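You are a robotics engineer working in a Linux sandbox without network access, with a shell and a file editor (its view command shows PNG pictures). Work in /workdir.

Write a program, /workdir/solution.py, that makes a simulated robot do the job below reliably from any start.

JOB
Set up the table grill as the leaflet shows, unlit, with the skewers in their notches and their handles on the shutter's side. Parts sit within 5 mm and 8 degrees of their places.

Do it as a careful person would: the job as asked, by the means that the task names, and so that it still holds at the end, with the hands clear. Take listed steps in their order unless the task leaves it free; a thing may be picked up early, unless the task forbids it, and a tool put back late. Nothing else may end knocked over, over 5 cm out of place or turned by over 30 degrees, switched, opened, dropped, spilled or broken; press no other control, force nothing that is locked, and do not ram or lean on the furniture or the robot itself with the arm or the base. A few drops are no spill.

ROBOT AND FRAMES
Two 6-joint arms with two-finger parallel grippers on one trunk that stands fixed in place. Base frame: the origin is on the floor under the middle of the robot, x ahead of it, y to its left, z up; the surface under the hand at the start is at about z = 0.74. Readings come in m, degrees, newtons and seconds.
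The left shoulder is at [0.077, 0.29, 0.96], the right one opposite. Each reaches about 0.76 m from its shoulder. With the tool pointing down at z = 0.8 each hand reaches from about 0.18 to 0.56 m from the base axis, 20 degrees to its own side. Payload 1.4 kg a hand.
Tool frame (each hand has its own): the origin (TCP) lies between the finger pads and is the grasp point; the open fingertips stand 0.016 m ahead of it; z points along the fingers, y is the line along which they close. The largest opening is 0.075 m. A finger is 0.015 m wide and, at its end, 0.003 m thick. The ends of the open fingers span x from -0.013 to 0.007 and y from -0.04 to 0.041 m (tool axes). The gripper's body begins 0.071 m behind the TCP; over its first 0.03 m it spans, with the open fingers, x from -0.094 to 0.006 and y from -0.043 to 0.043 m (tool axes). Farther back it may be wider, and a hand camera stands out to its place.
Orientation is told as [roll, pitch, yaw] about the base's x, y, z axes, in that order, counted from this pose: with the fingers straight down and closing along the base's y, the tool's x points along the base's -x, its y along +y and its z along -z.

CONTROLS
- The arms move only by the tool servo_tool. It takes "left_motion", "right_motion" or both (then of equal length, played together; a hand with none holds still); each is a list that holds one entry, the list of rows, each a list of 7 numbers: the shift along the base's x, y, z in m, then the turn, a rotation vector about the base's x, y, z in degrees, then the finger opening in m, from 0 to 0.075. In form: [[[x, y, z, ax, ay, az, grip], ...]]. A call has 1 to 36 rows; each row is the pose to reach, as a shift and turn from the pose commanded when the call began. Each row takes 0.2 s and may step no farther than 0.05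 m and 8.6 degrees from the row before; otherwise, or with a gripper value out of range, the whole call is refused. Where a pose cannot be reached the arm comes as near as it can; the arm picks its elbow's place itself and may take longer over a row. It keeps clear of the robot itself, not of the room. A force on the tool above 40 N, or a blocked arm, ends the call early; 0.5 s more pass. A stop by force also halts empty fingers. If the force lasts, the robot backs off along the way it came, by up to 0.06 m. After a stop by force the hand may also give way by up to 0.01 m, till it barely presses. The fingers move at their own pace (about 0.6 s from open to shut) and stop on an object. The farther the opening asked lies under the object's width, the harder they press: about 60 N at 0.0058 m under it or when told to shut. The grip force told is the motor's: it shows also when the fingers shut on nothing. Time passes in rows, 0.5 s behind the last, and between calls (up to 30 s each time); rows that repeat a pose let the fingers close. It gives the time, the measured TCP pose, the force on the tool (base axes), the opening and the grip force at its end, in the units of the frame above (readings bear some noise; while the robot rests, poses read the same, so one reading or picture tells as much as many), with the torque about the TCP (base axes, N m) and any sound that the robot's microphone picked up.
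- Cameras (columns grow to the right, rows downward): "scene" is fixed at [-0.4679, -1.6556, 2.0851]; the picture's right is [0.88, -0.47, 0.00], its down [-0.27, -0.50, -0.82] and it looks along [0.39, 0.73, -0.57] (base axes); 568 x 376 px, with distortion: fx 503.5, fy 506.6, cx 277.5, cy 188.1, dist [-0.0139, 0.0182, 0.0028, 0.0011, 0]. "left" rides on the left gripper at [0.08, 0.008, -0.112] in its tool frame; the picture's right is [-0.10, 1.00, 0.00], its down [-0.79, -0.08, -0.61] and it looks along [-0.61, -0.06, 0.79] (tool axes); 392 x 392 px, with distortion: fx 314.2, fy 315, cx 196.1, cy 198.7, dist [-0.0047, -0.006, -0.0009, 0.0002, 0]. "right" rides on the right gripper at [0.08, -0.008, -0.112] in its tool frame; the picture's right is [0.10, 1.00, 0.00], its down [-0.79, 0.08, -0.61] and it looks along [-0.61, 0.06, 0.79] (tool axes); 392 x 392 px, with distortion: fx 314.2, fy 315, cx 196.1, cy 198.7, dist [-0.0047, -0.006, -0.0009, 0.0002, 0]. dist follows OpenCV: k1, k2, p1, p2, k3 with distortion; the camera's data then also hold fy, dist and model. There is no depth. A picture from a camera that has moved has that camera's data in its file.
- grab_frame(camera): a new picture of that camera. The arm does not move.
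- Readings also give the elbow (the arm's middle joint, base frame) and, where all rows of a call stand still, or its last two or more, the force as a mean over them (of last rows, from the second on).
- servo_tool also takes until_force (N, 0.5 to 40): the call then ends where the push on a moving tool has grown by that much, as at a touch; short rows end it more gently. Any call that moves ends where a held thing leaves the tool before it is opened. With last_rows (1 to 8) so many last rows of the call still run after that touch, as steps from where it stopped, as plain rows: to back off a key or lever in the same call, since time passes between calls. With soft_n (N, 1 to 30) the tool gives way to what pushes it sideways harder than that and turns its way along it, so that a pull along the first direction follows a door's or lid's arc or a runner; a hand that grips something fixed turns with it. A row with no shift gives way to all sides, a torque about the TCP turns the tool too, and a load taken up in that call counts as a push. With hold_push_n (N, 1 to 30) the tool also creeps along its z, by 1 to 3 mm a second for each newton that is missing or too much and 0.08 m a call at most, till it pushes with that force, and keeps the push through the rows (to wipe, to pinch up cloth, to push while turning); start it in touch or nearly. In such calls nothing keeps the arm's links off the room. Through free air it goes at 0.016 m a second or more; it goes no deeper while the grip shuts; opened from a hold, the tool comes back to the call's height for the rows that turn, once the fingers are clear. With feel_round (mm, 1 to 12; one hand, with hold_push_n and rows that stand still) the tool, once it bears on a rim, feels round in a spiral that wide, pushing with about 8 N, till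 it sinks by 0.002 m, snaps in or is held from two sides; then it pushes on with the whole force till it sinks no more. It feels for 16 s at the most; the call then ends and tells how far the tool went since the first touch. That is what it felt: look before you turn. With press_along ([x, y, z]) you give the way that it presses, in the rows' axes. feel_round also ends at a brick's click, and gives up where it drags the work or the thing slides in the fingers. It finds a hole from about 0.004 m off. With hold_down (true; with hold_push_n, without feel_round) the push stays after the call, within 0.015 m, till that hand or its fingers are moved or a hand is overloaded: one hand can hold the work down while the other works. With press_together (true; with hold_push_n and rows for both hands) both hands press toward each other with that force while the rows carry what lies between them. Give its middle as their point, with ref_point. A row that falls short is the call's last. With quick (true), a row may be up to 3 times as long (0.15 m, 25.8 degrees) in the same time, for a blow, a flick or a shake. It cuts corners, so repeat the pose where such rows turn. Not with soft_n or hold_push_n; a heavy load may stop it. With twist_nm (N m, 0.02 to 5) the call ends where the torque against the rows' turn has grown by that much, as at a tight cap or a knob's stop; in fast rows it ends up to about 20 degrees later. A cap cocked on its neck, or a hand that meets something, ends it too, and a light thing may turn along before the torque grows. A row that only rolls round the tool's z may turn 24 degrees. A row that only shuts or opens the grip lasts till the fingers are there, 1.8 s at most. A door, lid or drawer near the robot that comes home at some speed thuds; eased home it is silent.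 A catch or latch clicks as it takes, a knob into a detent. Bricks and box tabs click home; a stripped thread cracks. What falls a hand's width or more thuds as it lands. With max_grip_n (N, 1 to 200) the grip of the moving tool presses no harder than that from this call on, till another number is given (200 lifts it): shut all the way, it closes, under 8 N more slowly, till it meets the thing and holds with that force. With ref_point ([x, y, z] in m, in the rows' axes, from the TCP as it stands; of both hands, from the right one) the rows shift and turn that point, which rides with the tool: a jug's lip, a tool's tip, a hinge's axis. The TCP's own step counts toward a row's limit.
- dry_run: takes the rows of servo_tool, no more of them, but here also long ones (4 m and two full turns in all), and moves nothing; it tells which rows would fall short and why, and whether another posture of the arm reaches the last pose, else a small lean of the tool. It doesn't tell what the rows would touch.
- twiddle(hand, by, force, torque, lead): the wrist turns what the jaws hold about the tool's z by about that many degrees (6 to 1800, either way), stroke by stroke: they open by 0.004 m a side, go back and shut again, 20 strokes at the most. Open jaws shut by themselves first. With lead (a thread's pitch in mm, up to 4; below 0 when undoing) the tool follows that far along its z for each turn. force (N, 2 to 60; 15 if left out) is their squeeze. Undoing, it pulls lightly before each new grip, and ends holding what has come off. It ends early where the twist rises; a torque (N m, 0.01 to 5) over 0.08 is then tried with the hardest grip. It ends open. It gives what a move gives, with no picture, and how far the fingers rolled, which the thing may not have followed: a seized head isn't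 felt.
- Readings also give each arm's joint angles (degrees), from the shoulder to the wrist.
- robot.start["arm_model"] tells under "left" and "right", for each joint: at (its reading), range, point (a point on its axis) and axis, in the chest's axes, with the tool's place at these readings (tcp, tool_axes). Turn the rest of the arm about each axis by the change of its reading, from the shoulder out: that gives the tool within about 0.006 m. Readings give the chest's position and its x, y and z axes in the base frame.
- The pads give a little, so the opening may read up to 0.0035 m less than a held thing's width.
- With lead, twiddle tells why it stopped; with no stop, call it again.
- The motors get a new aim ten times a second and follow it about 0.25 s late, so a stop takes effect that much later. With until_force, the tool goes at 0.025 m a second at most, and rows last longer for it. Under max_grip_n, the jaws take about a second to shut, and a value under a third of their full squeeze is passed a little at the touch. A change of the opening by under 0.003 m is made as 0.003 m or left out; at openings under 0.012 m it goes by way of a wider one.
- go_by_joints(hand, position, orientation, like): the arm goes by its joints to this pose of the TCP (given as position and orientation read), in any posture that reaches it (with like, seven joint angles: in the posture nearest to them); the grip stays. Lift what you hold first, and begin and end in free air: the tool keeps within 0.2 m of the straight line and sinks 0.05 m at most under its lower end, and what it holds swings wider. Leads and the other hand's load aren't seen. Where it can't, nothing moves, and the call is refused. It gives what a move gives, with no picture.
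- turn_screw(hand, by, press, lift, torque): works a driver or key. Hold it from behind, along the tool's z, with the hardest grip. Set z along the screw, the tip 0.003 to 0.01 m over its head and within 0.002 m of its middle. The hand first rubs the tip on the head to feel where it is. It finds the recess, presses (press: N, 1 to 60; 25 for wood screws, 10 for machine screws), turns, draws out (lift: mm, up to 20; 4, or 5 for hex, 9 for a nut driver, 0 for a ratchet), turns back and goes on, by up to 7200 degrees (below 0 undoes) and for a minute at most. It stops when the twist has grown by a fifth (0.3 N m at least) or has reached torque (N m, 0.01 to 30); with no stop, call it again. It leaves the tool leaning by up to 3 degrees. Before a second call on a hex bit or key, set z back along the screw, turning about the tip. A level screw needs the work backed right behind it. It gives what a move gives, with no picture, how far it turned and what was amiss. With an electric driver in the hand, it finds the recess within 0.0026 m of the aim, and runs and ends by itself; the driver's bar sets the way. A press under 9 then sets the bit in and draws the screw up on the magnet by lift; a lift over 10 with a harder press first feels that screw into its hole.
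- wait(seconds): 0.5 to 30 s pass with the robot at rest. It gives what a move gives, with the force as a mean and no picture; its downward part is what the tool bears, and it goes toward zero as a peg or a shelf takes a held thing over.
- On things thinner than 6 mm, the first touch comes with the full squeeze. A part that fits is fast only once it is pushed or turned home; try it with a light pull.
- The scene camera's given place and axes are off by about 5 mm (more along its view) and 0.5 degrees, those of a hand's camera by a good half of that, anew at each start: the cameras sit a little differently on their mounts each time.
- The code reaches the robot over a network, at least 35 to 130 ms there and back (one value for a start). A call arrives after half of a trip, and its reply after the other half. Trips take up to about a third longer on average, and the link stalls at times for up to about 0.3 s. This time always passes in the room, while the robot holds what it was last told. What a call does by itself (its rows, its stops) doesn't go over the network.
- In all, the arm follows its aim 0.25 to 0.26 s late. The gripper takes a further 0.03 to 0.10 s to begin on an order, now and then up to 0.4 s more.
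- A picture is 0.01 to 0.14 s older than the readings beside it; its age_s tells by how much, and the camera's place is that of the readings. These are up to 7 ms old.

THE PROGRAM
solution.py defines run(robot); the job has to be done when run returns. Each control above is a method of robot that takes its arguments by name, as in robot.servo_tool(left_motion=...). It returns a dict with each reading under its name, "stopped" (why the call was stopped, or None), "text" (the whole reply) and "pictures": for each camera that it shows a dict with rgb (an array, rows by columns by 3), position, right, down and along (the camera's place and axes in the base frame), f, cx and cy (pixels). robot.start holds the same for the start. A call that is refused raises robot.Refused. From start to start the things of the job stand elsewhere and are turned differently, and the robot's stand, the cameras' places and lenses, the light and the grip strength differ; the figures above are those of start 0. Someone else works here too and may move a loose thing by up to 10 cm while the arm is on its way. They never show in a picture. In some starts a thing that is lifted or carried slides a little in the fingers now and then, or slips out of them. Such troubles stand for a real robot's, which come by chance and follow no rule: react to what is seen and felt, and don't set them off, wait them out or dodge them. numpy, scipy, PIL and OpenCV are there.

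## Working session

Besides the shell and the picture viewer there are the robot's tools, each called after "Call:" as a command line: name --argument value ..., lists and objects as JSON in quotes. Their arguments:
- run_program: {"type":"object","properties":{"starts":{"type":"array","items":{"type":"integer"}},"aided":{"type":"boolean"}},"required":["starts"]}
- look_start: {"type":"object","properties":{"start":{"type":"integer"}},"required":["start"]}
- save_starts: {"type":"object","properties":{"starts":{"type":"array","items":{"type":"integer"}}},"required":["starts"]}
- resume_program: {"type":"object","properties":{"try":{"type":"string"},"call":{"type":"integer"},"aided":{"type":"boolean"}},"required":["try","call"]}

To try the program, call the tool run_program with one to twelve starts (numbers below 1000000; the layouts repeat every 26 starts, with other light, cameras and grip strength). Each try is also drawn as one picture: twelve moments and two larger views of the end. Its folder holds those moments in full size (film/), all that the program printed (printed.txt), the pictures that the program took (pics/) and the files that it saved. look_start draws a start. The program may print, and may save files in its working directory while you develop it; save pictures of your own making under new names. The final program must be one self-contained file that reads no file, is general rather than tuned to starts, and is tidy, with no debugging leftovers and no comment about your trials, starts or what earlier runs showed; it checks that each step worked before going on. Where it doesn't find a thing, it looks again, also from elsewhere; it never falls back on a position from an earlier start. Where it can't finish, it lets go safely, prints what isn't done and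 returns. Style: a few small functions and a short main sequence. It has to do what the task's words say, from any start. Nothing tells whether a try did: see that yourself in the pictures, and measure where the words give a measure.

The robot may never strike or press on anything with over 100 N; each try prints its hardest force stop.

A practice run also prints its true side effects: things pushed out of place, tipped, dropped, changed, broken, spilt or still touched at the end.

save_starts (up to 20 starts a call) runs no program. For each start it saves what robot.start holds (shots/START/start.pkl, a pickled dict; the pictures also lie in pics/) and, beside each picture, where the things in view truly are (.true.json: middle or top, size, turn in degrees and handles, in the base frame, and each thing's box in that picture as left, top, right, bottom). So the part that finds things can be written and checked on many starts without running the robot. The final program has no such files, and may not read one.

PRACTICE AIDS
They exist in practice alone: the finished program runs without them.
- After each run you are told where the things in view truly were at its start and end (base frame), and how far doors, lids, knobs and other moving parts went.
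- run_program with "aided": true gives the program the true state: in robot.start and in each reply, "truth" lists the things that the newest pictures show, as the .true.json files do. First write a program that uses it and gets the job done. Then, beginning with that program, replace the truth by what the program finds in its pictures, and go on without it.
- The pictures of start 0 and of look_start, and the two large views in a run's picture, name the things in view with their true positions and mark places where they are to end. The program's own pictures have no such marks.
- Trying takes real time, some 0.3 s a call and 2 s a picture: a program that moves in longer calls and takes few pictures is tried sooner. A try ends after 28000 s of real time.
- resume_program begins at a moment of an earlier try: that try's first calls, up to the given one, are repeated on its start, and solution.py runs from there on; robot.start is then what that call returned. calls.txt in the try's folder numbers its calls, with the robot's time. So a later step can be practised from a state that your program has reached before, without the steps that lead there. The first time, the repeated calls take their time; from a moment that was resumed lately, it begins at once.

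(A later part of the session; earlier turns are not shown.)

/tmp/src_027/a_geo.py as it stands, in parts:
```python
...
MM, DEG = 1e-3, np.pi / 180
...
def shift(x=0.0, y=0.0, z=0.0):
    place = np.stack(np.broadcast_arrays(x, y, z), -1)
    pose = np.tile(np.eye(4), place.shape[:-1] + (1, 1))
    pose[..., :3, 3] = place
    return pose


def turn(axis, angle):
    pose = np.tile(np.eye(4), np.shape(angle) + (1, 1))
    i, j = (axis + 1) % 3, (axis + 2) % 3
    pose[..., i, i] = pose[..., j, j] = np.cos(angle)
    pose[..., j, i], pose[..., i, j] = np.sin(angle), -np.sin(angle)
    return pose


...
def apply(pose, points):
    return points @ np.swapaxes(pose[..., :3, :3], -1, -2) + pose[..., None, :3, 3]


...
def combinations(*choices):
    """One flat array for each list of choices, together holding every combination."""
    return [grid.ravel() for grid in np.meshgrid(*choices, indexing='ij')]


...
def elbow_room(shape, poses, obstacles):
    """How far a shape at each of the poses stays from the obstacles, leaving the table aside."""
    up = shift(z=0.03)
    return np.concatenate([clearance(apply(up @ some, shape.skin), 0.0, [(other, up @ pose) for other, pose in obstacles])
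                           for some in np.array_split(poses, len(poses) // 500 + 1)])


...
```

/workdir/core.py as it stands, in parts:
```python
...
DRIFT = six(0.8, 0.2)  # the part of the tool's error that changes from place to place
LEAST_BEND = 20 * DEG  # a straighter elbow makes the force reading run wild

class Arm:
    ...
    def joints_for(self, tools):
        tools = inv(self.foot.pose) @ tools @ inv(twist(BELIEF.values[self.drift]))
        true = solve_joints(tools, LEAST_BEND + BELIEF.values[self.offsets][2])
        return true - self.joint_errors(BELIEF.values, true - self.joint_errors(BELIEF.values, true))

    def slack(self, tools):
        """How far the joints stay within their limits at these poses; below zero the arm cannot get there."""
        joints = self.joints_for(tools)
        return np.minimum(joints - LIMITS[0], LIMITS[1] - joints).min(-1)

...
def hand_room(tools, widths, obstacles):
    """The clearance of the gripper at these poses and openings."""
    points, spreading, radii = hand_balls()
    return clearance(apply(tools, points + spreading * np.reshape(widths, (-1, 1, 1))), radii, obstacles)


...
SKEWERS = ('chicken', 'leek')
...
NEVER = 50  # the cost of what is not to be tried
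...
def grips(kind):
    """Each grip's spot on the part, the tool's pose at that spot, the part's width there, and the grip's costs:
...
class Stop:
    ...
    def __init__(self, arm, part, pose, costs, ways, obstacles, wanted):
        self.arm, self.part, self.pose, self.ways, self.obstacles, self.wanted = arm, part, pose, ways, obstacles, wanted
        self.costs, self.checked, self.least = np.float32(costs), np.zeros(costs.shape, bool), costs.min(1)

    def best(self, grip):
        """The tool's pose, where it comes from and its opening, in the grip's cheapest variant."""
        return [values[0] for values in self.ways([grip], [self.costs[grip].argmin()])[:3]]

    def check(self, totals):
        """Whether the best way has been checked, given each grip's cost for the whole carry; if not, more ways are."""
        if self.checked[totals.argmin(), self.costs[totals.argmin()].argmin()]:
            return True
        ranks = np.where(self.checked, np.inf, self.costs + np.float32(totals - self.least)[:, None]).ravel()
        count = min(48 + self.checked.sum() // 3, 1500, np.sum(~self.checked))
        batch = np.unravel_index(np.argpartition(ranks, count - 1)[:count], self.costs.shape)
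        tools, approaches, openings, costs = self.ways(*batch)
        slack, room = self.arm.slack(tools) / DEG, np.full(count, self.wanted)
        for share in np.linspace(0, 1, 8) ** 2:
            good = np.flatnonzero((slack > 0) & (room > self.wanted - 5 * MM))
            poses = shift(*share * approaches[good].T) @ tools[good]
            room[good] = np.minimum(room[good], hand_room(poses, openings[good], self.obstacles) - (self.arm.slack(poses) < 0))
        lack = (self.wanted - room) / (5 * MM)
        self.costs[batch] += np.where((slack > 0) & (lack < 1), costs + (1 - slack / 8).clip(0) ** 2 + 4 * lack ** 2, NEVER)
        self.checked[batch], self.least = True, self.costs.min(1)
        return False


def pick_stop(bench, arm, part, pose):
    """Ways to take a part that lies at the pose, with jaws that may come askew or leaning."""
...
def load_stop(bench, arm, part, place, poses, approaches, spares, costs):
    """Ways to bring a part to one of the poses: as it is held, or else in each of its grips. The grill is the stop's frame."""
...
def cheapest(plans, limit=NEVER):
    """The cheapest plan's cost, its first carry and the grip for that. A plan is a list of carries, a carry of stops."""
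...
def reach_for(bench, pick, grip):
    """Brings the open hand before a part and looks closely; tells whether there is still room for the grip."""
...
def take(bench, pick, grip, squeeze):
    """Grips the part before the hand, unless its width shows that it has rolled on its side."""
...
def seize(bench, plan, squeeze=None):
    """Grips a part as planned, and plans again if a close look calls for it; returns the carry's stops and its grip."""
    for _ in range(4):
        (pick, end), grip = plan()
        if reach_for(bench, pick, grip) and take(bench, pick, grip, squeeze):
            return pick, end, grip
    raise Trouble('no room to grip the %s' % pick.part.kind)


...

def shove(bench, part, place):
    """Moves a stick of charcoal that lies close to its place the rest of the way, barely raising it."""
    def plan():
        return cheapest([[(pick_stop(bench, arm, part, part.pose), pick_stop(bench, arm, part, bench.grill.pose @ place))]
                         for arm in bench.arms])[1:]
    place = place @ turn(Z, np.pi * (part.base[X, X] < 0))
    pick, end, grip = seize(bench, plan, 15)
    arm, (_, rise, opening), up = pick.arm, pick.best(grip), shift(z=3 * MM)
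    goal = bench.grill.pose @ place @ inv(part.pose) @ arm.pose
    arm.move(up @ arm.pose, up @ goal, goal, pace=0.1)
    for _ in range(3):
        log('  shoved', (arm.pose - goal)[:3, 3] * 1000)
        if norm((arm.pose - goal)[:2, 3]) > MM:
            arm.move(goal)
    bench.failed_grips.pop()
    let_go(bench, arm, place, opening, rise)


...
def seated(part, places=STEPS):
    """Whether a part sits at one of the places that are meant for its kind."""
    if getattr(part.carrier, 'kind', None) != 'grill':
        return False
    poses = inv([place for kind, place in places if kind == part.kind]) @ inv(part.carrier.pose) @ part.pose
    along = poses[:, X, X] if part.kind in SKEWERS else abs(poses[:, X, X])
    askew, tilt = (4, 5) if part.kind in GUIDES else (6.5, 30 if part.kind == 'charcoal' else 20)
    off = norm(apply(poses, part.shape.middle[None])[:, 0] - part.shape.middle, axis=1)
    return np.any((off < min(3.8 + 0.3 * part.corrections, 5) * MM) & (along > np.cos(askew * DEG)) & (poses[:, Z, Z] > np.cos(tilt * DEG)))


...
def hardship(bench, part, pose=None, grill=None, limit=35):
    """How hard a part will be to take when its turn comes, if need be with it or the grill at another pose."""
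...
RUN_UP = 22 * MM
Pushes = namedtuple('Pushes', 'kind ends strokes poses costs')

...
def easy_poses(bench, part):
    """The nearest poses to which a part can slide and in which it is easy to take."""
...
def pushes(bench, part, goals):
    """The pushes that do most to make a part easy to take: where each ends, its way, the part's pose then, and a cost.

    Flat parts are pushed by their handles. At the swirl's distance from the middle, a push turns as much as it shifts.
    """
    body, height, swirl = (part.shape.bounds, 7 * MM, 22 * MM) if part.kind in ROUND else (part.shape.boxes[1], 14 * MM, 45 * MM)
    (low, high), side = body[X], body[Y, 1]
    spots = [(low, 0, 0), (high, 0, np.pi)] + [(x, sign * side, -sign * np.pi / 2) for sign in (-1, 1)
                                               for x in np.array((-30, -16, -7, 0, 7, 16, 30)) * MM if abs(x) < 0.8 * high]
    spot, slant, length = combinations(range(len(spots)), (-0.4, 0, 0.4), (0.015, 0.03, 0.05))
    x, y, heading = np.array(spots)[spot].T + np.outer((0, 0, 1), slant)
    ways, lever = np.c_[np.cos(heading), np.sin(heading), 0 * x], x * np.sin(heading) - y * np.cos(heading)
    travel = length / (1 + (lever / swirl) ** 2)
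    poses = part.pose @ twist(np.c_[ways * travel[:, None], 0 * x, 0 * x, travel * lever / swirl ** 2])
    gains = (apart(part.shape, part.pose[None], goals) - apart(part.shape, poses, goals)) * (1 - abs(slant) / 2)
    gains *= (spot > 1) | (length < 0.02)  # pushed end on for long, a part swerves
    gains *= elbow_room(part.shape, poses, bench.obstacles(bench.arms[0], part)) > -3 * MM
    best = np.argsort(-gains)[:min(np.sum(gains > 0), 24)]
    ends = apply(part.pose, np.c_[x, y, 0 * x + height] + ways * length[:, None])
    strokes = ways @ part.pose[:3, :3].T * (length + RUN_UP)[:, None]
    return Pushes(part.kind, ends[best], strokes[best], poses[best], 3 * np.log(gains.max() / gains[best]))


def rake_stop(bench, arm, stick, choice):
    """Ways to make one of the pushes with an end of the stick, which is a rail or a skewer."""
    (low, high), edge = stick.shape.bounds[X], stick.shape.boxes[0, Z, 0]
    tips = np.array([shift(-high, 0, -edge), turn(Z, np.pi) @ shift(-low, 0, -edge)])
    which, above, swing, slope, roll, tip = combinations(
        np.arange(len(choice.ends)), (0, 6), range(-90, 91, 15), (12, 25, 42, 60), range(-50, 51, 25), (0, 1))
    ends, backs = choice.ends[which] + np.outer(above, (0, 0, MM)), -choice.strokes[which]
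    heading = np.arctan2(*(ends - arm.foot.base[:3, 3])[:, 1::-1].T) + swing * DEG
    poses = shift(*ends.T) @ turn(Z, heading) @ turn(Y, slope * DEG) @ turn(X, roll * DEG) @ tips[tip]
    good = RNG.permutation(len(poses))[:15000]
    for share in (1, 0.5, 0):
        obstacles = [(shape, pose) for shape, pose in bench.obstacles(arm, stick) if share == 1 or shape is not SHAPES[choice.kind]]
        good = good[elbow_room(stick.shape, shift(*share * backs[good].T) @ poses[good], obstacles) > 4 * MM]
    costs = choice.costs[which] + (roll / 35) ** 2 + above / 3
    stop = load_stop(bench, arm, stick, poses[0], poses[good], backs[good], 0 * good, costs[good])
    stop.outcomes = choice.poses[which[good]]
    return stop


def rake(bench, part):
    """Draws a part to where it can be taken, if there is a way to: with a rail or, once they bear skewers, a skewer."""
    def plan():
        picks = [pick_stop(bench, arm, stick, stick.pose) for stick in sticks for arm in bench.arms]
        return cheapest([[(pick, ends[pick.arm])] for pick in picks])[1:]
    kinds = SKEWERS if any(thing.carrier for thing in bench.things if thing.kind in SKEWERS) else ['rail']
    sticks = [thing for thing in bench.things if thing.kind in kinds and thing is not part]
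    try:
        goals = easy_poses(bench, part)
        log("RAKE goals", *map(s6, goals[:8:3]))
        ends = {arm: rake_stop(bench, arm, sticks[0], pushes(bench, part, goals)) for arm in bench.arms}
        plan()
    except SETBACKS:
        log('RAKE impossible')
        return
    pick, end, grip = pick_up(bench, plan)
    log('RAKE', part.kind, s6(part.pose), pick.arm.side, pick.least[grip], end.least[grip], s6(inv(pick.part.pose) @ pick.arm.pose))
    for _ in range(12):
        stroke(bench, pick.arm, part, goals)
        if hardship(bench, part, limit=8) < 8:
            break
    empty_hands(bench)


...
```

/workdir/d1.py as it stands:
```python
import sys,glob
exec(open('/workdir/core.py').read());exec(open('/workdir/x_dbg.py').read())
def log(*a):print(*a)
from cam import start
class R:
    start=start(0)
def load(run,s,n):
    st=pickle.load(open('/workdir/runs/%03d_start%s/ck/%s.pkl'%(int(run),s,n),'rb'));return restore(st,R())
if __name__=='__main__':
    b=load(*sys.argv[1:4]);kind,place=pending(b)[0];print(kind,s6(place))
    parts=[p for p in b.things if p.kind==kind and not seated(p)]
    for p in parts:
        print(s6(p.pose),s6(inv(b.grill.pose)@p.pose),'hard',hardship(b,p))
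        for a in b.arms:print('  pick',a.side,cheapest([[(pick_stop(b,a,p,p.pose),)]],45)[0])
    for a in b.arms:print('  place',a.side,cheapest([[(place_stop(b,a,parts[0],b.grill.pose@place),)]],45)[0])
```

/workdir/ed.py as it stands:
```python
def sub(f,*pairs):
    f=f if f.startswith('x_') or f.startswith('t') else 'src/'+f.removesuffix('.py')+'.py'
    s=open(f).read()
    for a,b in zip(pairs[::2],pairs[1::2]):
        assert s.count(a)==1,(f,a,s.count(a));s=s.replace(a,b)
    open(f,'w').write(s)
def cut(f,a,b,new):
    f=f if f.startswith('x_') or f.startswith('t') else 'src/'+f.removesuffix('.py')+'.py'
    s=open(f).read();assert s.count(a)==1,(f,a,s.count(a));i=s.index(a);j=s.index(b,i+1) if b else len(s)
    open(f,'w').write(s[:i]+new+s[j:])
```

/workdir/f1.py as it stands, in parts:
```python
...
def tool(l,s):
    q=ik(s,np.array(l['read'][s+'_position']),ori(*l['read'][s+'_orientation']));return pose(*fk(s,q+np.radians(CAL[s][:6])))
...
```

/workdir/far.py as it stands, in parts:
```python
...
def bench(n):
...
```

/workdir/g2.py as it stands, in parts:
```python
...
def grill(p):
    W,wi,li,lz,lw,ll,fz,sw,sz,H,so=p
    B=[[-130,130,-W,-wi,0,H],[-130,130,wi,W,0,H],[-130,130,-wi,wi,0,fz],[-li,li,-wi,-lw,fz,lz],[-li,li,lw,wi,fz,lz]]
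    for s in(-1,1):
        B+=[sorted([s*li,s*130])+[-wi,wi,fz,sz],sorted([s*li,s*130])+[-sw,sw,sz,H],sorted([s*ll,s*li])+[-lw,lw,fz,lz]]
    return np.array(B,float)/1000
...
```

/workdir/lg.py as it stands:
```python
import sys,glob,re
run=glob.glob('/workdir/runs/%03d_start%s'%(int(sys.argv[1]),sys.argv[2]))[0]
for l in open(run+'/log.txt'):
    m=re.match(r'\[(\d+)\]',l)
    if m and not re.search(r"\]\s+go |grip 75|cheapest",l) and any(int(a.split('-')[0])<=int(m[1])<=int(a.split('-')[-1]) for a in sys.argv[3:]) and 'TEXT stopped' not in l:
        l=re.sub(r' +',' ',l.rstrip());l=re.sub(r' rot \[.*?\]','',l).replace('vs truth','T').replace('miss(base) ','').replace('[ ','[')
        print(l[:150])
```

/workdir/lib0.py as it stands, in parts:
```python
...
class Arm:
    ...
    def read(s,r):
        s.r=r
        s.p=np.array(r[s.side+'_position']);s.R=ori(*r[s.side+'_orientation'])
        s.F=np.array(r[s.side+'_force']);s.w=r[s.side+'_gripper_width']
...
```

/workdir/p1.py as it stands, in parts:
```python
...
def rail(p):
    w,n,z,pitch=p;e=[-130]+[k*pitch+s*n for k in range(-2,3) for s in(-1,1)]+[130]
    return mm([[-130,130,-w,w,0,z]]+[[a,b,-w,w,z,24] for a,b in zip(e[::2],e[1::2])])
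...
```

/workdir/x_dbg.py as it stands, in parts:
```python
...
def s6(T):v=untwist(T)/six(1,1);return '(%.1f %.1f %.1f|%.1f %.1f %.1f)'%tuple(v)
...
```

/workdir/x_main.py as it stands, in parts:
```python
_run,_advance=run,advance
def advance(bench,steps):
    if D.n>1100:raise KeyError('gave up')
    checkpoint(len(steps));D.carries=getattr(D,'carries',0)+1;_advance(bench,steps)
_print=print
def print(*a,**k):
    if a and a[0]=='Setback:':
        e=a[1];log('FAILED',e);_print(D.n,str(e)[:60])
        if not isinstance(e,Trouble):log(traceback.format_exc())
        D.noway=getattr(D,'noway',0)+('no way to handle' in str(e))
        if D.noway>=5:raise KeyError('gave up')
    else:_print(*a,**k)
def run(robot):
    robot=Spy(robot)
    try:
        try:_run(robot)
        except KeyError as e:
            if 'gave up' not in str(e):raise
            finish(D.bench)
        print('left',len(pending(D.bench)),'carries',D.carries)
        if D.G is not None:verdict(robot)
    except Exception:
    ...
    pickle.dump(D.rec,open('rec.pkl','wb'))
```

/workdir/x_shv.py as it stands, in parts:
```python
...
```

```bash
cd /workdir && python lg.py 27 179 995-1015 | cut -c1-220; ls runs | tail -20; ls tries 2>/dev/null | tail
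```

```text
[995] grip 25.0 -> 24.4
[997] loc r rail 0.77/0.90* 311 moved (-1.2 -0.3 0.3|-4.8 0.1 -0.4) T [-0.3 0.7 0.5] tilt 0
[997] loc r platter 0.63*/0.60 131 moved (0.0 0.0 0.0|-0.0 0.0 0.0) T
[997] loc r rail 0.67*/0.72 284 moved (-0.0 0.0 0.0|0.0 0.0 0.0) T [-0. -3.4 0.7] tilt 0
[997] loc r chicken 0.81*/0.85 93 moved (-0.3 -1.6 -1.8|-0.0 0.0 -0.0) T [0.5 -2.1 1.1] tilt 0
[998] move [2.2 0.1 -0.1] F [-3.8 -1.6 1.4]
[999] loc r rail 0.71*/0.78 304 moved (-0.8 -0.4 -0.5|-0.1 -0.1 0.1) T [-1.9 -0.3 0.6] tilt 0
[1000] move [-2.2 -0.4 -3.4] F [-1.7 0.5 -0.7]
[1001] move [-0.3 -0. 0.5] F [3.5 0.9 -1. ]
[1002] move [2.3 0.6 2.4] F [-0.8 0.5 0.5]
[1003] grip 0.0 -> 8.9
[1004] move [1.3 -3.9 -8.4] F [0.2 0.7 -4.8]
[1004] RAKE charcoal (784.6 -36.4 740.0|-0.0 -0.0 67.7) right 1.265625 2.5974154 (29.6 0.0 28.8|-166.3 0.0 68.9)
[1006] loc r rail 0.80*/0.80/0.81 147 moved (-0.1 -0.0 -0.7|0.4 -0.4 -0.0) T [0.1 7.8 1.5] tilt 26
[1006] loc r grill 0.80 85 moved (1.2 1.9 0.3|0.0 0.0 -0.2) T [-2.5 -15.4 -0.5]
[1007] STOPPED stopped in row 4 (right hand): the arm was blocked; the commanded pose is now the measured one
[1007] TROUBLE in go : stopped in row 4 (right hand): the arm was blocked; the commanded pose is now the measured one
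[1007] FAILED stopped in row 4 (right hand): the arm was blocked; the commanded pose is now the measured one
[1008] STOPPED stopped (right hand): the force on the tool passed its limit at 40 N (the readings are from after the stop); the commanded pose is now 
[1009] move [-11.9 -3.3 -1.1] F [7.7 0.9 -3.7]
[1011] loc r grill 0.84*/0.83 617 moved (0.0 3.4 3.1|0.3 -0.1 -0.0) T [-2.5 -15.4 -0.5]
[1013] loc r rail 0.65/0.85*/0.85 143 moved (-0.1 0.1 0.5|0.2 1.3 -0.1) T [0.7 1.7 1.9] tilt 21
[1013] loc r grill 0.83*/0.87 623 moved (-0.0 0.1 0.2|-0.0 -0.0 -0.0) T [-2.5 -15.4 -0.5]
[1013] release (0.0 -0.0 1.0|-0.0 -0.0 0.0) opening 20
[1015] move [0.1 -4.4 4. ] F [-0.3 -0.1 -2.6]
024_start94
025_start101
025_start112
025_start120
025_start127
025_start86
025_start94
026_start130
026_start132
026_start137
026_start138
026_start144
026_start146
026_start153
027_start161
027_start167
027_start170
027_start172
027_start179
027_start180
```

```bash
cd /workdir && export OMP_NUM_THREADS=1 && ls x_*.py rk*.py far.py && cat rk6.py far.py | cut -c1-260; grep -n CHECKPOINT runs/027_start172/log.txt | tail -12; grep -n CHECKPOINT runs/027_start179/log.txt | tail -12; ls runs/027_start172 runs/027_start172/film
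```

```text
far.py
rk1.py
rk2.py
rk3.py
rk4.py
rk5.py
rk6.py
x_dbg.py
x_fric.py
x_main.py
x_shv.py
x_survey.py
x_tow.py
import sys
exec(open('/workdir/far.py').read().split("if __name__=='__main__':\n  for n in range")[0])
def log(*a):
    if a[0][:4]=='RAKE' or a[0]=='  pushed':print('  ',*a,flush=True)
def detect(shots,site,wanted,screens,*a):return [(0,D.part.pose,1)]
_rake=rake
def rake(b,p):D.part=p;_rake(b,p)
_route=route
def route(arm,goal,obstacles):
    try:return _route(arm,goal,obstacles)
    except Trouble:
        ends=np.array([arm.joints,goal]);print('NOWAY',ends/DEG,arm_room(arm,ends,obstacles)*1000)
        for j in ends:
            print([(next((k for k,v in SHAPES.items() if v is o[0]),'?'),round(float(arm_room(arm,j[None],[o])[0]*1000),1)) for o in obstacles if arm_room(arm,j[None],[o])[0]<min(.029,arm_room(arm,j[None],[])[0]-1e-4)],'table',arm_room(arm,j[None],[])*1000)
            t=arm.pose_for(BELIEF.values,j);print('tool',s6(t),'load',s6(t@inv(arm.pose)@arm.held.pose))
        D.fail=getattr(D,'fail',0)+1;D.n=9000+D.fail;checkpoint(goal);raise
for n in map(int,sys.argv[1:]):
    out=[];b=bench(n);t=time.time()
    for kind,gone in(('charcoal',('pan','grate','shutter')),):
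      b.things=[t for t in b.things if t.kind not in gone and not(t.kind=='charcoal' and t.middle[0]<.72)]
      for _ in range(3):
        try:bring_within_reach(b,kind);break
        except SETBACKS as e:print(e);empty_hands(b)
    print(n,out,time.time()-t)
# the cheapest pick of every part, with all loose parts but the fixed ones taken away
import sys
exec(open('/workdir/t16.py').read().split("if __name__")[0])
def bench(n):
    global R
    os.chdir('/workdir');R=Fake(n);BELIEF.__init__();T,leaf=layout(n);b=Bench(Spy(R));os.chdir('/tmp/fake')
    for k,p in T:
        t=Thing(k,p,LYING)
        if k=='grill':b.grill=t
        else:b.things.append(t)
    b.site=b.grill.pose;b.things.append(Thing('leaflet',b.grill.pose@shift(*leaf)@turn(X,-30*DEG),LYING))
    return b
ORDER=['shutter','pan','grate','charcoal','rail','chicken','leek']
if __name__=='__main__':
  for n in range(26):
    b=bench(n);all_=b.things;out=[]
    for part in all_:
        if part.kind not in ORDER:continue
        b.things=[t for t in all_ if t is part or t.kind not in ORDER or (ORDER.index(t.kind)>ORDER.index(part.kind) and part.kind!='chicken')]
        try:c=cheapest([[(pick_stop(b,a,part,part.pose),)] for a in b.arms])[0]
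        except Trouble:c=np.inf
        if c>6:
            m=part.middle;a=min(b.arms,key=lambda a:norm(m-a.foot.base[:3,3]));d=(m-a.foot.base[:3,3])[:2]
            out.append('%s %.1f r%.3f a%d'%(part.kind,c,norm(d),(np.arctan2(part.pose[Y,X],part.pose[X,X])-np.arctan2(d[1],d[0]))/DEG%180))
    print(n,'%.2f'%b.grill.pose[0,3],' | '.join(out),flush=True)
446:[254] CHECKPOINT 11 cpu 93 wall 624
497:[282] CHECKPOINT 10 cpu 106 wall 684
553:[313] CHECKPOINT 9 cpu 116 wall 749
620:[362] CHECKPOINT 9 cpu 178 wall 917
661:[387] CHECKPOINT 9 cpu 206 wall 1005
713:[418] CHECKPOINT 8 cpu 226 wall 1090
786:[453] CHECKPOINT 8 cpu 329 wall 1306
844:[487] CHECKPOINT 8 cpu 396 wall 1457
906:[535] CHECKPOINT 8 cpu 439 wall 1622
968:[583] CHECKPOINT 8 cpu 481 wall 1792
1032:[636] CHECKPOINT 8 cpu 524 wall 1957
1090:[682] CHECKPOINT 8 cpu 565 wall 2109
663:[419] CHECKPOINT 12 cpu 160 wall 956
722:[449] CHECKPOINT 11 cpu 166 wall 1022
794:[478] CHECKPOINT 10 cpu 189 wall 1104
858:[509] CHECKPOINT 9 cpu 208 wall 1188
906:[532] CHECKPOINT 9 cpu 230 wall 1261
977:[563] CHECKPOINT 8 cpu 263 wall 1369
1150:[675] CHECKPOINT 8 cpu 403 wall 1918
1261:[742] CHECKPOINT 8 cpu 545 wall 2270
1405:[832] CHECKPOINT 8 cpu 637 wall 2645
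1533:[908] CHECKPOINT 8 cpu 748 wall 2971
1661:[991] CHECKPOINT 8 cpu 845 wall 3271
1783:[1064] CHECKPOINT 8 cpu 928 wall 3523
runs/027_start172:
calls.txt
ck
film
film.png
log.txt
ov
pics
printed.txt
rec.pkl
solution.py

runs/027_start172/film:
00_0s.png
01_39s.png
02_82s.png
03_168s.png
04_238s.png
05_334s.png
06_476s.png
07_689s.png
08_1011s.png
09_1197s.png
10_1414s.png
11_1572s.png
```

```bash
cd /workdir && python - <<'E'
from PIL import Image
a=Image.open('runs/027_start172/film/06_476s.png');b=Image.open('runs/027_start179/film/00_0s.png')
print(a.size,b.size)
im=Image.new('RGB',(a.width+b.width,a.height));im.paste(a,(0,0));im.paste(b,(a.width,0));im.save('view/a.png')
E
cat x_tow.py x_shv.py | cut -c1-200 | head -40; sed -n '/^SHAPES/,/^}/p' src/a_geo.py | cut -c1-200
```

```text
(640, 400) (640, 400)
def grip_test(bench,arm,part,x,z,w,lean,skew,squeeze):
    tilt,flip=combinations(np.arange(-20,50,5),(0,180))
    H=shift(x*MM,0,z*MM)@turn(Z,(flip+skew)*DEG)@turn(X,lean*DEG*np.cos(flip*DEG))@turn(Y,-tilt*DEG)@DOWN@shift(*-PAD);op=(w/np.cos(skew*DEG)+9+.4*abs(skew))*MM
    tools=part.pose@H;dn=np.array([5.5*MM,op/2+2.5*MM,TIP])*abs(tools[:,Z,:3]);rise=(part.pose[Z,3]+4*MM-tools[:,Z,3]+dn.sum(-1)).clip(0,5*MM);tools=shift(z=rise)@tools
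    ok=np.flatnonzero((arm.slack(tools)>0)&(hand_room(tools,op,bench.obstacles(arm,part))>0.5*MM))
    if not len(ok):print('  no way',part.kind,x,lean);return
    i=ok[abs(tilt[ok]).argmin()];g=inv(part.pose)@tools[i]
    arm.set_grip(op);bench.go(arm,arm.joints_for(part.pose@g@shift(z=-BACK)));find_again(bench,arm.look(),part,LYING/2)
    arm.move(part.pose@g@shift(z=-.025));find_again(bench,arm.look(),part,LYING/5)
    arm.move(part.pose@g@shift(z=-.008));m=arm.move(part.pose@g);t0=arm.pose
    arm.set_grip(0,max_grip_n=squeeze);w1=arm.width;arm.look();a=true_of(part)[1]
    arm.move(shift(z=.03)@t0);arm.robot.wait(seconds=3);arm.look();b=true_of(part)[1]
    arm.move(shift(z=.002)@t0);arm.set_grip(op);arm.move(arm.pose@shift(z=-.05));shot=arm.look();c=true_of(part)[1]
    print(' ',part.kind,'x',x,'lean',lean,'skew',skew,'tilt',tilt[i],'rise %.1f miss %.1f w %.1f'%(rise[i]*1000,m*1000,w1*1000),'|',' '.join('z%.0f y%.0f t%d'%(t['centre'][2]*1000-740,t['yaw'],t['tilt
    t=c;T=shift(t['centre'][0],t['centre'][1],t['foot_top_z'][0])@turn(Z,t['yaw']*DEG+90*DEG)@shift(0.017)
    P=bench.grill.pose@inv(D.G)@T;part.put(shift(*P[:2,3],part.pose[Z,3])@turn(Z,np.arctan2(P[1,0],P[0,0])),LYING)
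def slide_test(bench,arm,end,d):
    grill=bench.grill;tilt,flip=combinations(np.arange(-20,50,5),(0,180))
    tools=grill.pose@shift(end*.122,0,.091)@turn(Z,(90+flip)*DEG)@turn(Y,-tilt*DEG)@DOWN@shift(*-PAD)
    ok=np.flatnonzero((arm.slack(tools)>3*DEG)&(hand_room(tools,.032,bench.obstacles(arm))>3*MM));i=ok[abs(tilt[ok]).argmin()];g=inv(grill.pose)@tools[i]
    arm.set_grip(.032);bench.go(arm,arm.joints_for(grill.pose@g@shift(z=-BACK)));bench.check_grill(arm.look());G0=D.G
    arm.move(grill.pose@g@shift(z=-.01));arm.move(grill.pose@g);arm.set_grip(0,max_grip_n=200);f0=arm.force
    d=np.array(d)*MM;w=end*.122*d[1]/(.09**2+.122**2);new=grill.pose@shift(d[0],d[1]-w*end*.122)@turn(Z,w);target=new@g;lag=np.zeros(3)
    for _ in range(3):
        arm.move(shift(*lag)@target,pace=.15,touch=True);lag+=(target-arm.pose)[:3,3]*(1,1,0);arm.look();print('   lag',lag*1000,'F',arm.force-f0,s6(inv(G0)@D.G),true_of(grill)[1]['tilt'])
    arm.move(arm.pose);arm.set_grip(.032);arm.move(shift(z=.05)@arm.pose);arm.look();print('  planned',s6(inv(grill.pose)@new),'true',s6(inv(G0)@D.G))
    grill.put(grill.pose@inv(G0)@D.G,LYING);bench.find_grill()
def run(robot):
    robot=Spy(robot);bench=Bench(robot)
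    bench.find_grill();bench.find_things();checkpoint()
    def near(p):return min(bench.arms,key=lambda a:norm(p.middle-a.foot.base[:3,3]))
    def inward(p):return -np.sign(p.pose[:2,1]@(near(p).foot.base[:2,3]-p.middle[:2]))
    s=min((t for t in bench.things if t.kind in SKEWERS and t.pose[Z,3]<TABLE+.002),key=lambda p:-abs(apply(inv(bench.grill.pose),p.middle[None])[0,0]));i=inward(s)
    for t in[(0,11.5,28,24*i,0,10),(0,11.5,28,32*i,0,10),(-85,10.5,9,32*i,0,10),(0,11.5,28,24*i,20,10),(54,10.5,3.5,40*i,0,10)]:
        try:grip_test(bench,near(s),s,*t)
        except Trouble as e:print('  trouble',e);back_off(bench)
    try:
        slide_test(bench,bench.arms[0],-1,(15,-25));slide_test(bench,bench.arms[0],-1,(-15,25))
    except Trouble as e:print('  trouble',e);back_off(bench)
    for a in bench.arms:bench.go(a,PARKED)
SHAPES = {
    'grill': Shape(
        [(-130, 130, -50, 50, 6, 20.5), (-31.9, 31.9, -76.9, -66, 12, 16.6)]
        + mirrored([(-130, 130, 50, 66, 6, 100), (-114, 114, 40, 50, 20.5, 46)], Y)
        + mirrored([(114, 130, -50, 50, 20.5, 86.6), (114, 130, -37.8, 37.8, 86.6, 100), (102, 114, -40, 40, 20.5, 46),
                    (114, 130, 48.2, 50, 86.6, 100), (114, 130, -50, -48.2, 86.6, 100), (84, 96, -66.8, -66, 8, 84),
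                    (29.3, 31.9, -76.9, -66, 16.6, 45), (21.1, 29.3, -76.9, -74.4, 16.6, 45)], X), step=4),
    'shutter': Shape([(-28, 28, -3, 3, 0, 45)], step=2),
    'holder': Shape([(-36, 36, -16, 16, 0, 4)] + mirrored([(-36, 36, 4.2, 16, 4, 16)], Y)
                    + mirrored([(29.5, 36, -4.2, 4.2, 4, 16)], X)),
    'pan': Shape([(-100, 100, -38, 38, 0, 2.5), (-18, 18, -2.7, 2.7, 2.5, 24)]
                 + mirrored([(-100, 100, 36, 38, 2.5, 10)], Y) + mirrored([(98, 100, -36, 36, 2.5, 10)], X)),
    'grate': Shape([(-55, 55, -9.2, 9.2, 0, 5.3), (-15.5, 15.5, -3.6, 3.6, 5.3, 24)]
                   + mirrored([(-55, 55, 40, 48.5, 0, 5.3)], Y)
                   + mirrored([(45.2, 55, -40, 40, 0, 5.3)]
                              + [(x - 4.15, x + 4.15, -40, 40, 0, 5.3) for x in (7.05, 21.15, 35.25)], X)),
    'charcoal': Shape(lumps=[lump((0, 0, 11.5), (42.5, 12.5, 11.5), [(1, .5), (.92, .72), (.7, .94), (.3, 1)], 3)]),
    'rail': Shape([(-130, 130, -4.5, 4.5, 0, 17.5)]
                  + mirrored([(x + 2.6, end - 2.6, -4.5, 4.5, 17.5, 20.5) for x, end in ((0, 44), (44, 88), (88, 132.6))]
                             + [(x + 6, end - 6, -4.5, 4.5, 20.5, 24) for x, end in ((0, 44), (44, 88), (88, 133))], X)),
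    'chicken': skewer_shape([lump((x, 0, z), half, [(1, .55), (.75, .88), (.3, 1)], 2.8) for x, z, *half in (
        (-22.5, 9.8, 13.3, 14.4, 11.9), (0.3, 10.8, 12.5, 14.5, 11.9), (25.8, 9.6, 11.2, 13.3, 11.4))]),
    'leek': skewer_shape([lump((x, 0, 10.5), (10.7, 14.4, 10.7), [(1, .93), (.94, 1)], 2, Y) for x in (-23, 0.7, 24.4)]),
    'platter': Shape([(-95, 95, -130, 130, 0, 4)] + mirrored([(-87, 87, 126, 130, 4, 8)], Y)
                     + mirrored([(91, 95, -122, 122, 4, 8)], X), step=6),
    'leaflet': Shape([(-215, 215, 0, 60, -30, 335)], step=6),
    # Where the hands never go, seen from the grill: its work place ends there.
    'beyond': Shape([(-1400, -480, -900, 900, -100, 900), (410, 900, -280, 400, 0, 35), (450, 900, 150, 400, 0, 350)]),
    # Where things may be that have not been found yet, seen from the grill and from the robot.
    'unsurveyed': Shape([(-900, 900, -300, 400, 0, 60), (-330, 270, 170, 400, 0, 120), (-330, 270, 230, 400, 0, 300)]),
    'unknown': Shape([(150, 900, -900, 900, 700, 850), (520, 900, -900, 900, 700, 1050)]),
    'hand': Shape([(-95, 115, -60, 60, -280, 20)]),
    'trunk': Shape([(-100, 175, -430, 430, 783, 873)]),
    'shoulders': Shape([(-110, -30, -40, 40, 866, 1700)] + mirrored([(10, 115, 250, 350, 866, 1000)], Y)),
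}
```

View /workdir/view/a.png

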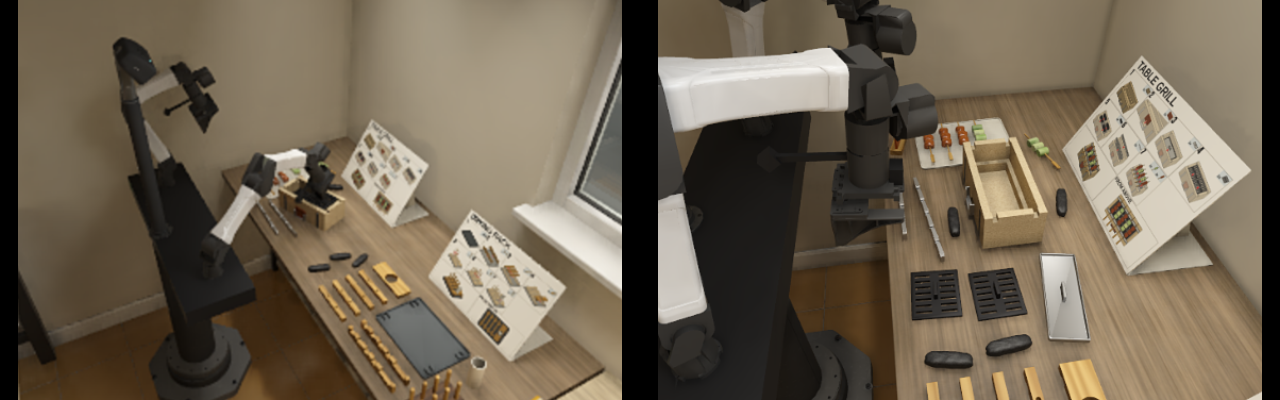

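```bash
cd /workdir && export OMP_NUM_THREADS=1 && PYTHONPATH=. python - <<'E'
from ed import *
cut('h_hand','def shove(bench, part, place):','    arm, (_, rise, opening), up','''def shove_stop(bench, arm, part, place):
    """Ways to take a stick of charcoal so that the hand has room at the place too."""
    stop = pick_stop(bench, arm, part, part.pose)
    plain = stop.ways

    def ways(rows, columns):
        tools, approaches, openings, costs = plain(rows, columns)
        moved = place @ inv(part.pose) @ tools
        lack = (3 - hand_room(moved, openings, bench.obstacles(arm, part)) / MM).clip(0) + (-arm.slack(moved) / DEG).clip(0)
        return tools, approaches, openings, costs + np.minimum(lack ** 2 / 3, 25)
    stop.ways = ways
    return stop


def shove(bench, part, place):
    """Moves a stick of charcoal that lies close to its place the rest of the way, barely raising it."""
    def plan():
        return cheapest([[(shove_stop(bench, arm, part, bench.grill.pose @ place),)] for arm in bench.arms])[1:]
    place = place @ turn(Z, np.pi * (part.base[X, X] < 0))
    pick, grip = seize(bench, plan, 15)
''')
sub('h_hand','''        (pick, end), grip = plan()
        if reach_for(bench, pick, grip) and take(bench, pick, grip, squeeze):
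            return pick, end, grip''','''        (pick, *ends), grip = plan()
        if reach_for(bench, pick, grip) and take(bench, pick, grip, squeeze):
            return pick, *ends, grip''',
"(6.5, 30 if part.kind","(min(6.5 + 0.3 * part.corrections, 8), 30 if part.kind")
sub('c_arm','LEAST_BEND = 20 * DEG','LEAST_BEND = 21.5 * DEG')
sub('g_grip','''        self.costs, self.checked, self.least = np.float32(costs), np.zeros(costs.shape, bool), costs.min(1)
''','''        self.costs, self.checked, self.least = np.float32(costs), np.zeros(costs.shape, bool), costs.min(1)
        self.stretch_cost = 1
''','''        self.costs[batch] += np.where((slack > 0) & (lack < 1), costs + (1 - slack / 8).clip(0) ** 2 + 4 * lack ** 2, NEVER)''',
'''        costs = costs + self.stretch_cost * (1 - slack / 8).clip(0) ** 2 + 4 * lack ** 2
        self.costs[batch] += np.where((slack > 0) & (lack < 1), costs, NEVER)''')
cut('i_slide','def rake_stop(','def rake(bench','''def rake_stop(bench, arm, stick, choice):
    """Ways to make one of the pushes with a rail or skewer: with its flank if it lies low, with its tip if it stands steeply."""
    (low, high), edge = stick.shape.bounds[X], stick.shape.boxes[0, Z, 0]
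    tips = np.array([shift(-high, 0, -edge), turn(Z, np.pi) @ shift(-low, 0, -edge)])
    which, swing, slope, roll, tip = combinations(
        np.arange(len(choice.ends)), range(-90, 91, 15), (8, 16, 50, 62, 74, 86), range(-45, 46, 15), (0, 1))
    ends, backs, flat = choice.ends[which], -choice.strokes[which], slope < 20
    heading = np.arctan2(*(ends - arm.foot.base[:3, 3])[:, 1::-1].T) + swing * DEG
    poses = shift(*ends.T) @ turn(Z, heading) @ turn(Y, slope * DEG) @ shift(0.02 * flat, 0, 3 * MM * flat) @ turn(X, roll * DEG) @ tips[tip]
    ways = backs / norm(backs, axis=1, keepdims=True)
    costs = choice.costs[which] + (roll / np.where(flat, 12, 35)) ** 2 + flat * (np.sum(ways * poses[:, :3, X], 1) / 0.2) ** 2
    good = np.flatnonzero(costs < 9)
    obstacles = bench.obstacles(arm, stick)
    others = [(shape, pose) for shape, pose in obstacles if shape is not choice.part.shape]
    for offsets, around, room in ((backs - (RUN_UP - 6 * MM) * ways, [(choice.part.shape, choice.part.pose)], 0),
                                  (backs, obstacles, 4 * MM), (backs / 2, others, 4 * MM), (0 * backs, others, 4 * MM)):
        good = good[elbow_room(stick.shape, shift(*offsets[good].T) @ poses[good], around) > room]
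    stop = load_stop(bench, arm, stick, poses[0], poses[good], backs[good], 0 * good, costs[good])
    stop.outcomes, stop.stretch_cost = choice.poses[which[good]], 10
    return stop


''')
sub('i_slide',"'kind ends strokes poses costs'","'part ends strokes poses costs'","Pushes(part.kind,","Pushes(part,",
"    gains *= (spot > 1) | (length < 0.02)  # pushed end on for long, a part swerves",
"    gains *= (spot > 1) | (length < 0.04) & (part.kind not in SKEWERS)  # pushed end on for long, a part swerves")
E
python build.py x_dbg.py x_main.py; grep -n "def elbow_room" -A8 src/a_geo.py; grep -n "def clearance" -A22 src/a_geo.py
cat > rk7.py <<'E'
import sys
exec(open('/workdir/d1.py').read().split("if __name__")[0])
b=load(*sys.argv[1:4]);kinds=sys.argv[4:]
if 'leek' in kinds:b.things=[t for t in b.things if t.kind!='charcoal' or t.carrier]
for part in [p for p in b.things if p.kind in kinds and not p.carrier and hardship(b,p,limit=10)==10]:
    print(part.kind,s6(part.pose),[norm((part.middle-a.foot.base[:3,3])[:2]).round(3) for a in b.arms])
    t=time.process_time();goals=easy_poses(b,part);print('goals',*map(s6,goals[:8:3]),time.process_time()-t)
    ch=pushes(b,part,goals)
    for e,s,p,c in list(zip(*ch[1:]))[:8]:print('  push at',apply(inv(part.pose),(e-s)[None])[0]*1000,s*1000,s6(p),'%.1f'%c)
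    sticks=[t for t in b.things if t.kind=='rail']
    t=time.process_time();ends={a:rake_stop(b,a,sticks[0],ch) for a in b.arms};print([e.costs.shape for e in ends.values()],time.process_time()-t)
    picks=[pick_stop(b,a,s,s.pose) for s in sticks for a in b.arms]
    c,(pick,end),g=cheapest([[(p,ends[p.arm])] for p in picks]);tool,back,_=end.best(g)
    G=grips('rail');rail=tool@inv(G.spots[g]@G.holds[g])
    print('cost %.1f'%c,pick.arm.side,'pick %.1f'%pick.least[g],'grip',s6(G.spots[g]),G.holds[g][:3,2],'rail axis',rail[:3,0]*100,'back',back*1000,'joints',pick.arm.joints_for(tool)/DEG,time.process_time()-t)
E
(python rk7.py 27 179 563 charcoal leek; python rk7.py 27 179 563 charcoal) > /tmp/o1 2>&1 & python rk7.py 27 172 487 leek > /tmp/o2 2>&1; wait; cat /tmp/o1 /tmp/o2
```

```text
244:def elbow_room(shape, poses, obstacles):
245-    """How far a shape at each of the poses stays from the obstacles, leaving the table aside."""
246-    up = shift(z=0.03)
247-    return np.concatenate([clearance(apply(up @ some, shape.skin), 0.0, [(other, up @ pose) for other, pose in obstacles])
248-                           for some in np.array_split(poses, len(poses) // 500 + 1)])
249-
250-
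251-# ---------------------------------------------------------------- the arm and its gripper
252-
227:def clearance(points, radii, obstacles):
228-    """How far each set of balls (m, n, 3) stays from the table and the obstacles (shape, pose); exact up to 3 cm."""
229-    radii = np.broadcast_to(radii, points.shape[:-1])
230-    gap = np.minimum((points[..., Z] - TABLE - radii).min(1), 0.03)
231-    middles = points.mean(1)
232-    sizes = (norm(points[:1] - middles[:1, None], axis=2) + radii[:1]).max(initial=0)
233-    for shape, pose in obstacles:
234-        back = inv(pose)
235-        sets = np.flatnonzero(box_distance(apply(back, middles), shape.bounds[None])[:, 0] - sizes < gap.clip(0))
236-        local = apply(back, points[sets])
237-        out = np.abs(local - shape.middle) - shape.size / 2
238-        out = np.maximum(np.maximum(out[..., X], out[..., Y]), out[..., Z]) - radii[sets]
239-        rows, balls = np.nonzero(out < gap[sets, None].clip(0))
240-        np.minimum.at(gap, sets[rows], box_distance(local[rows, balls], shape.solids).min(-1) - radii[rows, balls])
241-    return gap
242-
243-
244-def elbow_room(shape, poses, obstacles):
245-    """How far a shape at each of the poses stays from the obstacles, leaving the table aside."""
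246-    up = shift(z=0.03)
247-    return np.concatenate([clearance(apply(up @ some, shape.skin), 0.0, [(other, up @ pose) for other, pose in obstacles])
248-                           for some in np.array_split(poses, len(poses) // 500 + 1)])
249-
  cheapest 2.1 0.4s
  cheapest inf 0.7s
leek (772.2 234.1 740.1|0.0 -0.1 104.7) [np.float64(0.721), np.float64(0.884)]
  cheapest inf 0.5s
  cheapest inf 0.5s
  cheapest 3.3 0.3s
  cheapest 3.4 0.3s
  cheapest 3.8 0.3s
  cheapest 4.9 0.4s
  cheapest 2.8 0.2s
  cheapest 2.6 0.3s
  cheapest 2.3 0.2s
  cheapest 2.6 0.2s
goals (734.1 202.5 740.1|-0.0 -0.1 159.9) (723.8 192.1 740.1|0.0 -0.1 121.3) (744.5 236.3 740.1|-0.0 -0.1 174.7) 12.910514781
  push at [ 16.  -36.4   7. ] [-69.6 -18.3  -0. ] (740.5 225.8 740.0|-0.0 -0.1 166.7) 0.0
  push at [ 24.6 -34.7   7. ] [-57.  -44.   -0.1] (738.4 208.0 740.0|0.0 -0.1 150.8) 0.5
  push at [ -1.6 -34.7   7. ] [-71.3  10.3  -0. ] (734.1 239.5 740.1|-0.0 -0.1 159.6) 1.0
  push at [ 15.6 -34.7   7. ] [-57.  -44.   -0.1] (732.6 203.6 740.0|0.0 -0.1 109.7) 1.0
  push at [  7.  -36.4   7. ] [-69.6 -18.3  -0. ] (728.3 222.5 740.0|0.0 -0.1 142.4) 1.2
  push at [ 16.  -36.4   7. ] [-50.3 -13.2  -0. ] (753.2 229.1 740.1|0.0 -0.1 141.9) 1.6
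  push at [  7.4 -34.7   7. ] [-51.5   7.4  -0. ] (756.2 236.4 740.1|0.0 -0.1 143.7) 2.0
  push at [ -0.  -36.4   7. ] [-69.6 -18.3  -0. ] (723.8 221.4 740.0|0.0 -0.1 104.7) 2.1
[(280, 9201), (280, 9157)] 6.085702938999999
  cheapest 9.6 67.9s
cost 9.6 left pick 1.3 grip (-22.0 0.0 18.0|0.0 0.0 0.0) [ 0.7  0.  -0.7] rail axis [ 80.9 -57.1 -13.9] back [-57.  -44.   -0.1] joints [ 2.  68.4 46.8 28.3 10.3 39.4] 74.02265471
  cheapest inf 0.7s
charcoal (757.0 18.7 740.0|0.0 -0.1 72.4) [np.float64(0.752), np.float64(0.766)]
  cheapest 4.2 0.4s
  cheapest 4.5 0.4s
  cheapest 4.8 0.5s
  cheapest 4.5 0.4s
  cheapest 3.7 0.4s
  cheapest 3.4 0.4s
  cheapest 2.7 0.3s
  cheapest 4.3 0.4s
goals (736.1 -71.6 740.0|0.0 -0.0 21.5) (717.5 -81.2 740.0|0.1 -0.0 12.1) (707.4 -83.6 740.0|0.0 -0.1 40.8) 10.118899579999999
  push at [64.5  0.   7. ] [-15.7 -49.6  -0.1] (747.9 -9.9 740.0|0.0 -0.1 72.4) 0.0
  push at [62.8  8.6  7. ] [  4.8 -51.8  -0. ] (758.7 -0.4 740.0|0.0 -0.1 34.8) 1.7
  push at [64.5  0.   7. ] [-11.2 -35.3  -0. ] (752.4 4.4 740.0|0.0 -0.1 72.4) 2.1
  push at [62.8 -8.6  7. ] [-33.8 -39.5  -0.1] (744.5 4.2 740.0|0.0 -0.1 109.9) 2.1
  push at [24.6 32.8  7. ] [ 54.7 -46.8  -0. ] (788.6 -8.3 740.0|0.0 -0.0 23.7) 3.0
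  push at [15.6 32.8  7. ] [ 54.7 -46.8  -0. ] (794.8 -13.6 740.0|0.0 -0.1 63.1) 3.1
  push at [ 8.6 32.8  7. ] [ 54.7 -46.8  -0. ] (793.2 -12.3 740.0|0.0 -0.1 99.8) 3.3
  push at [ 8.6 32.8  7. ] [ 39.5 -33.8  -0. ] (778.7 0.1 740.0|0.0 -0.1 88.9) 3.3
[(280, 4898), (280, 5287)] 4.167661581999999
TROUBLE in cheapest : no way to handle the rail
Traceback (most recent call last):
  File "/workdir/rk7.py", line 13, in <module>
    c,(pick,end),g=cheapest([[(p,ends[p.arm])] for p in picks]);tool,back,_=end.best(g)
                   ~~~~~~~~^^^^^^^^^^^^^^^^^^^^^^^^^^^^^^^^^^^^
  File "<string>", line 100, in g
  File "<string>", line 1284, in cheapest
Trouble: no way to handle the rail
  cheapest 2.3 0.5s
  cheapest inf 0.7s
leek (775.1 274.6 740.0|0.1 -0.1 106.7) [np.float64(0.721), np.float64(0.911)]
  cheapest inf 0.5s
  cheapest inf 0.5s
  cheapest 4.9 0.4s
  cheapest inf 0.5s
  cheapest inf 0.5s
  cheapest 4.9 0.4s
  cheapest 4.7 0.3s
  cheapest inf 0.4s
  cheapest 4.9 0.4s
  cheapest 4.3 0.4s
  cheapest inf 0.5s
  cheapest inf 0.4s
  cheapest 4.3 0.4s
  cheapest 4.1 0.3s
  cheapest 3.3 0.3s
goals (768.5 270.8 740.0|0.0 -0.1 144.1) (766.2 266.0 740.0|0.0 -0.1 149.6) (774.3 276.2 740.0|0.0 -0.1 159.0) 11.076239049
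  push at [ 30.  -36.4   7. ] [-49.8 -14.9  -0. ] (765.0 271.6 740.0|0.0 -0.1 144.0) 0.0
  push at [ 21.4 -34.7   7. ] [-51.7   5.6   0. ] (766.0 275.6 740.0|0.0 -0.1 142.7) 0.7
  push at [ 38.6 -34.7   7. ] [-40.1 -33.2  -0.1] (763.5 265.1 740.0|0.0 -0.1 145.8) 0.7
  push at [ 16.  -36.4   7. ] [-49.8 -14.9  -0. ] (756.3 269.0 740.0|0.0 -0.1 143.9) 0.8
  push at [  7.4 -34.7   7. ] [-51.7   5.6   0. ] (759.0 276.4 740.0|0.0 -0.1 145.6) 1.0
  push at [ 30.  -36.4   7. ] [-69.  -20.7  -0. ] (758.3 269.6 740.0|0.0 -0.1 168.8) 1.1
  push at [-30.   36.4   7. ] [49.8 14.9  0. ] (785.1 277.6 740.0|0.0 -0.1 144.0) 1.4
  push at [ 21.4 -34.7   7. ] [-71.6   7.8   0. ] (759.9 276.3 740.0|0.0 -0.1 166.6) 1.5
[(280, 8135), (280, 8146)] 5.2586899339999995
  cheapest 1.8 5.5s
cost 1.8 left pick 0.1 grip (22.0 0.0 18.0|0.0 0.0 0.0) [ 0.3  0.  -1. ] rail axis [ -0.1 -46.9  88.3] back [49.8 14.9  0. ] joints [  4.4  61.6  71.4 -41.3  51.2  22.6] 10.719653169
```

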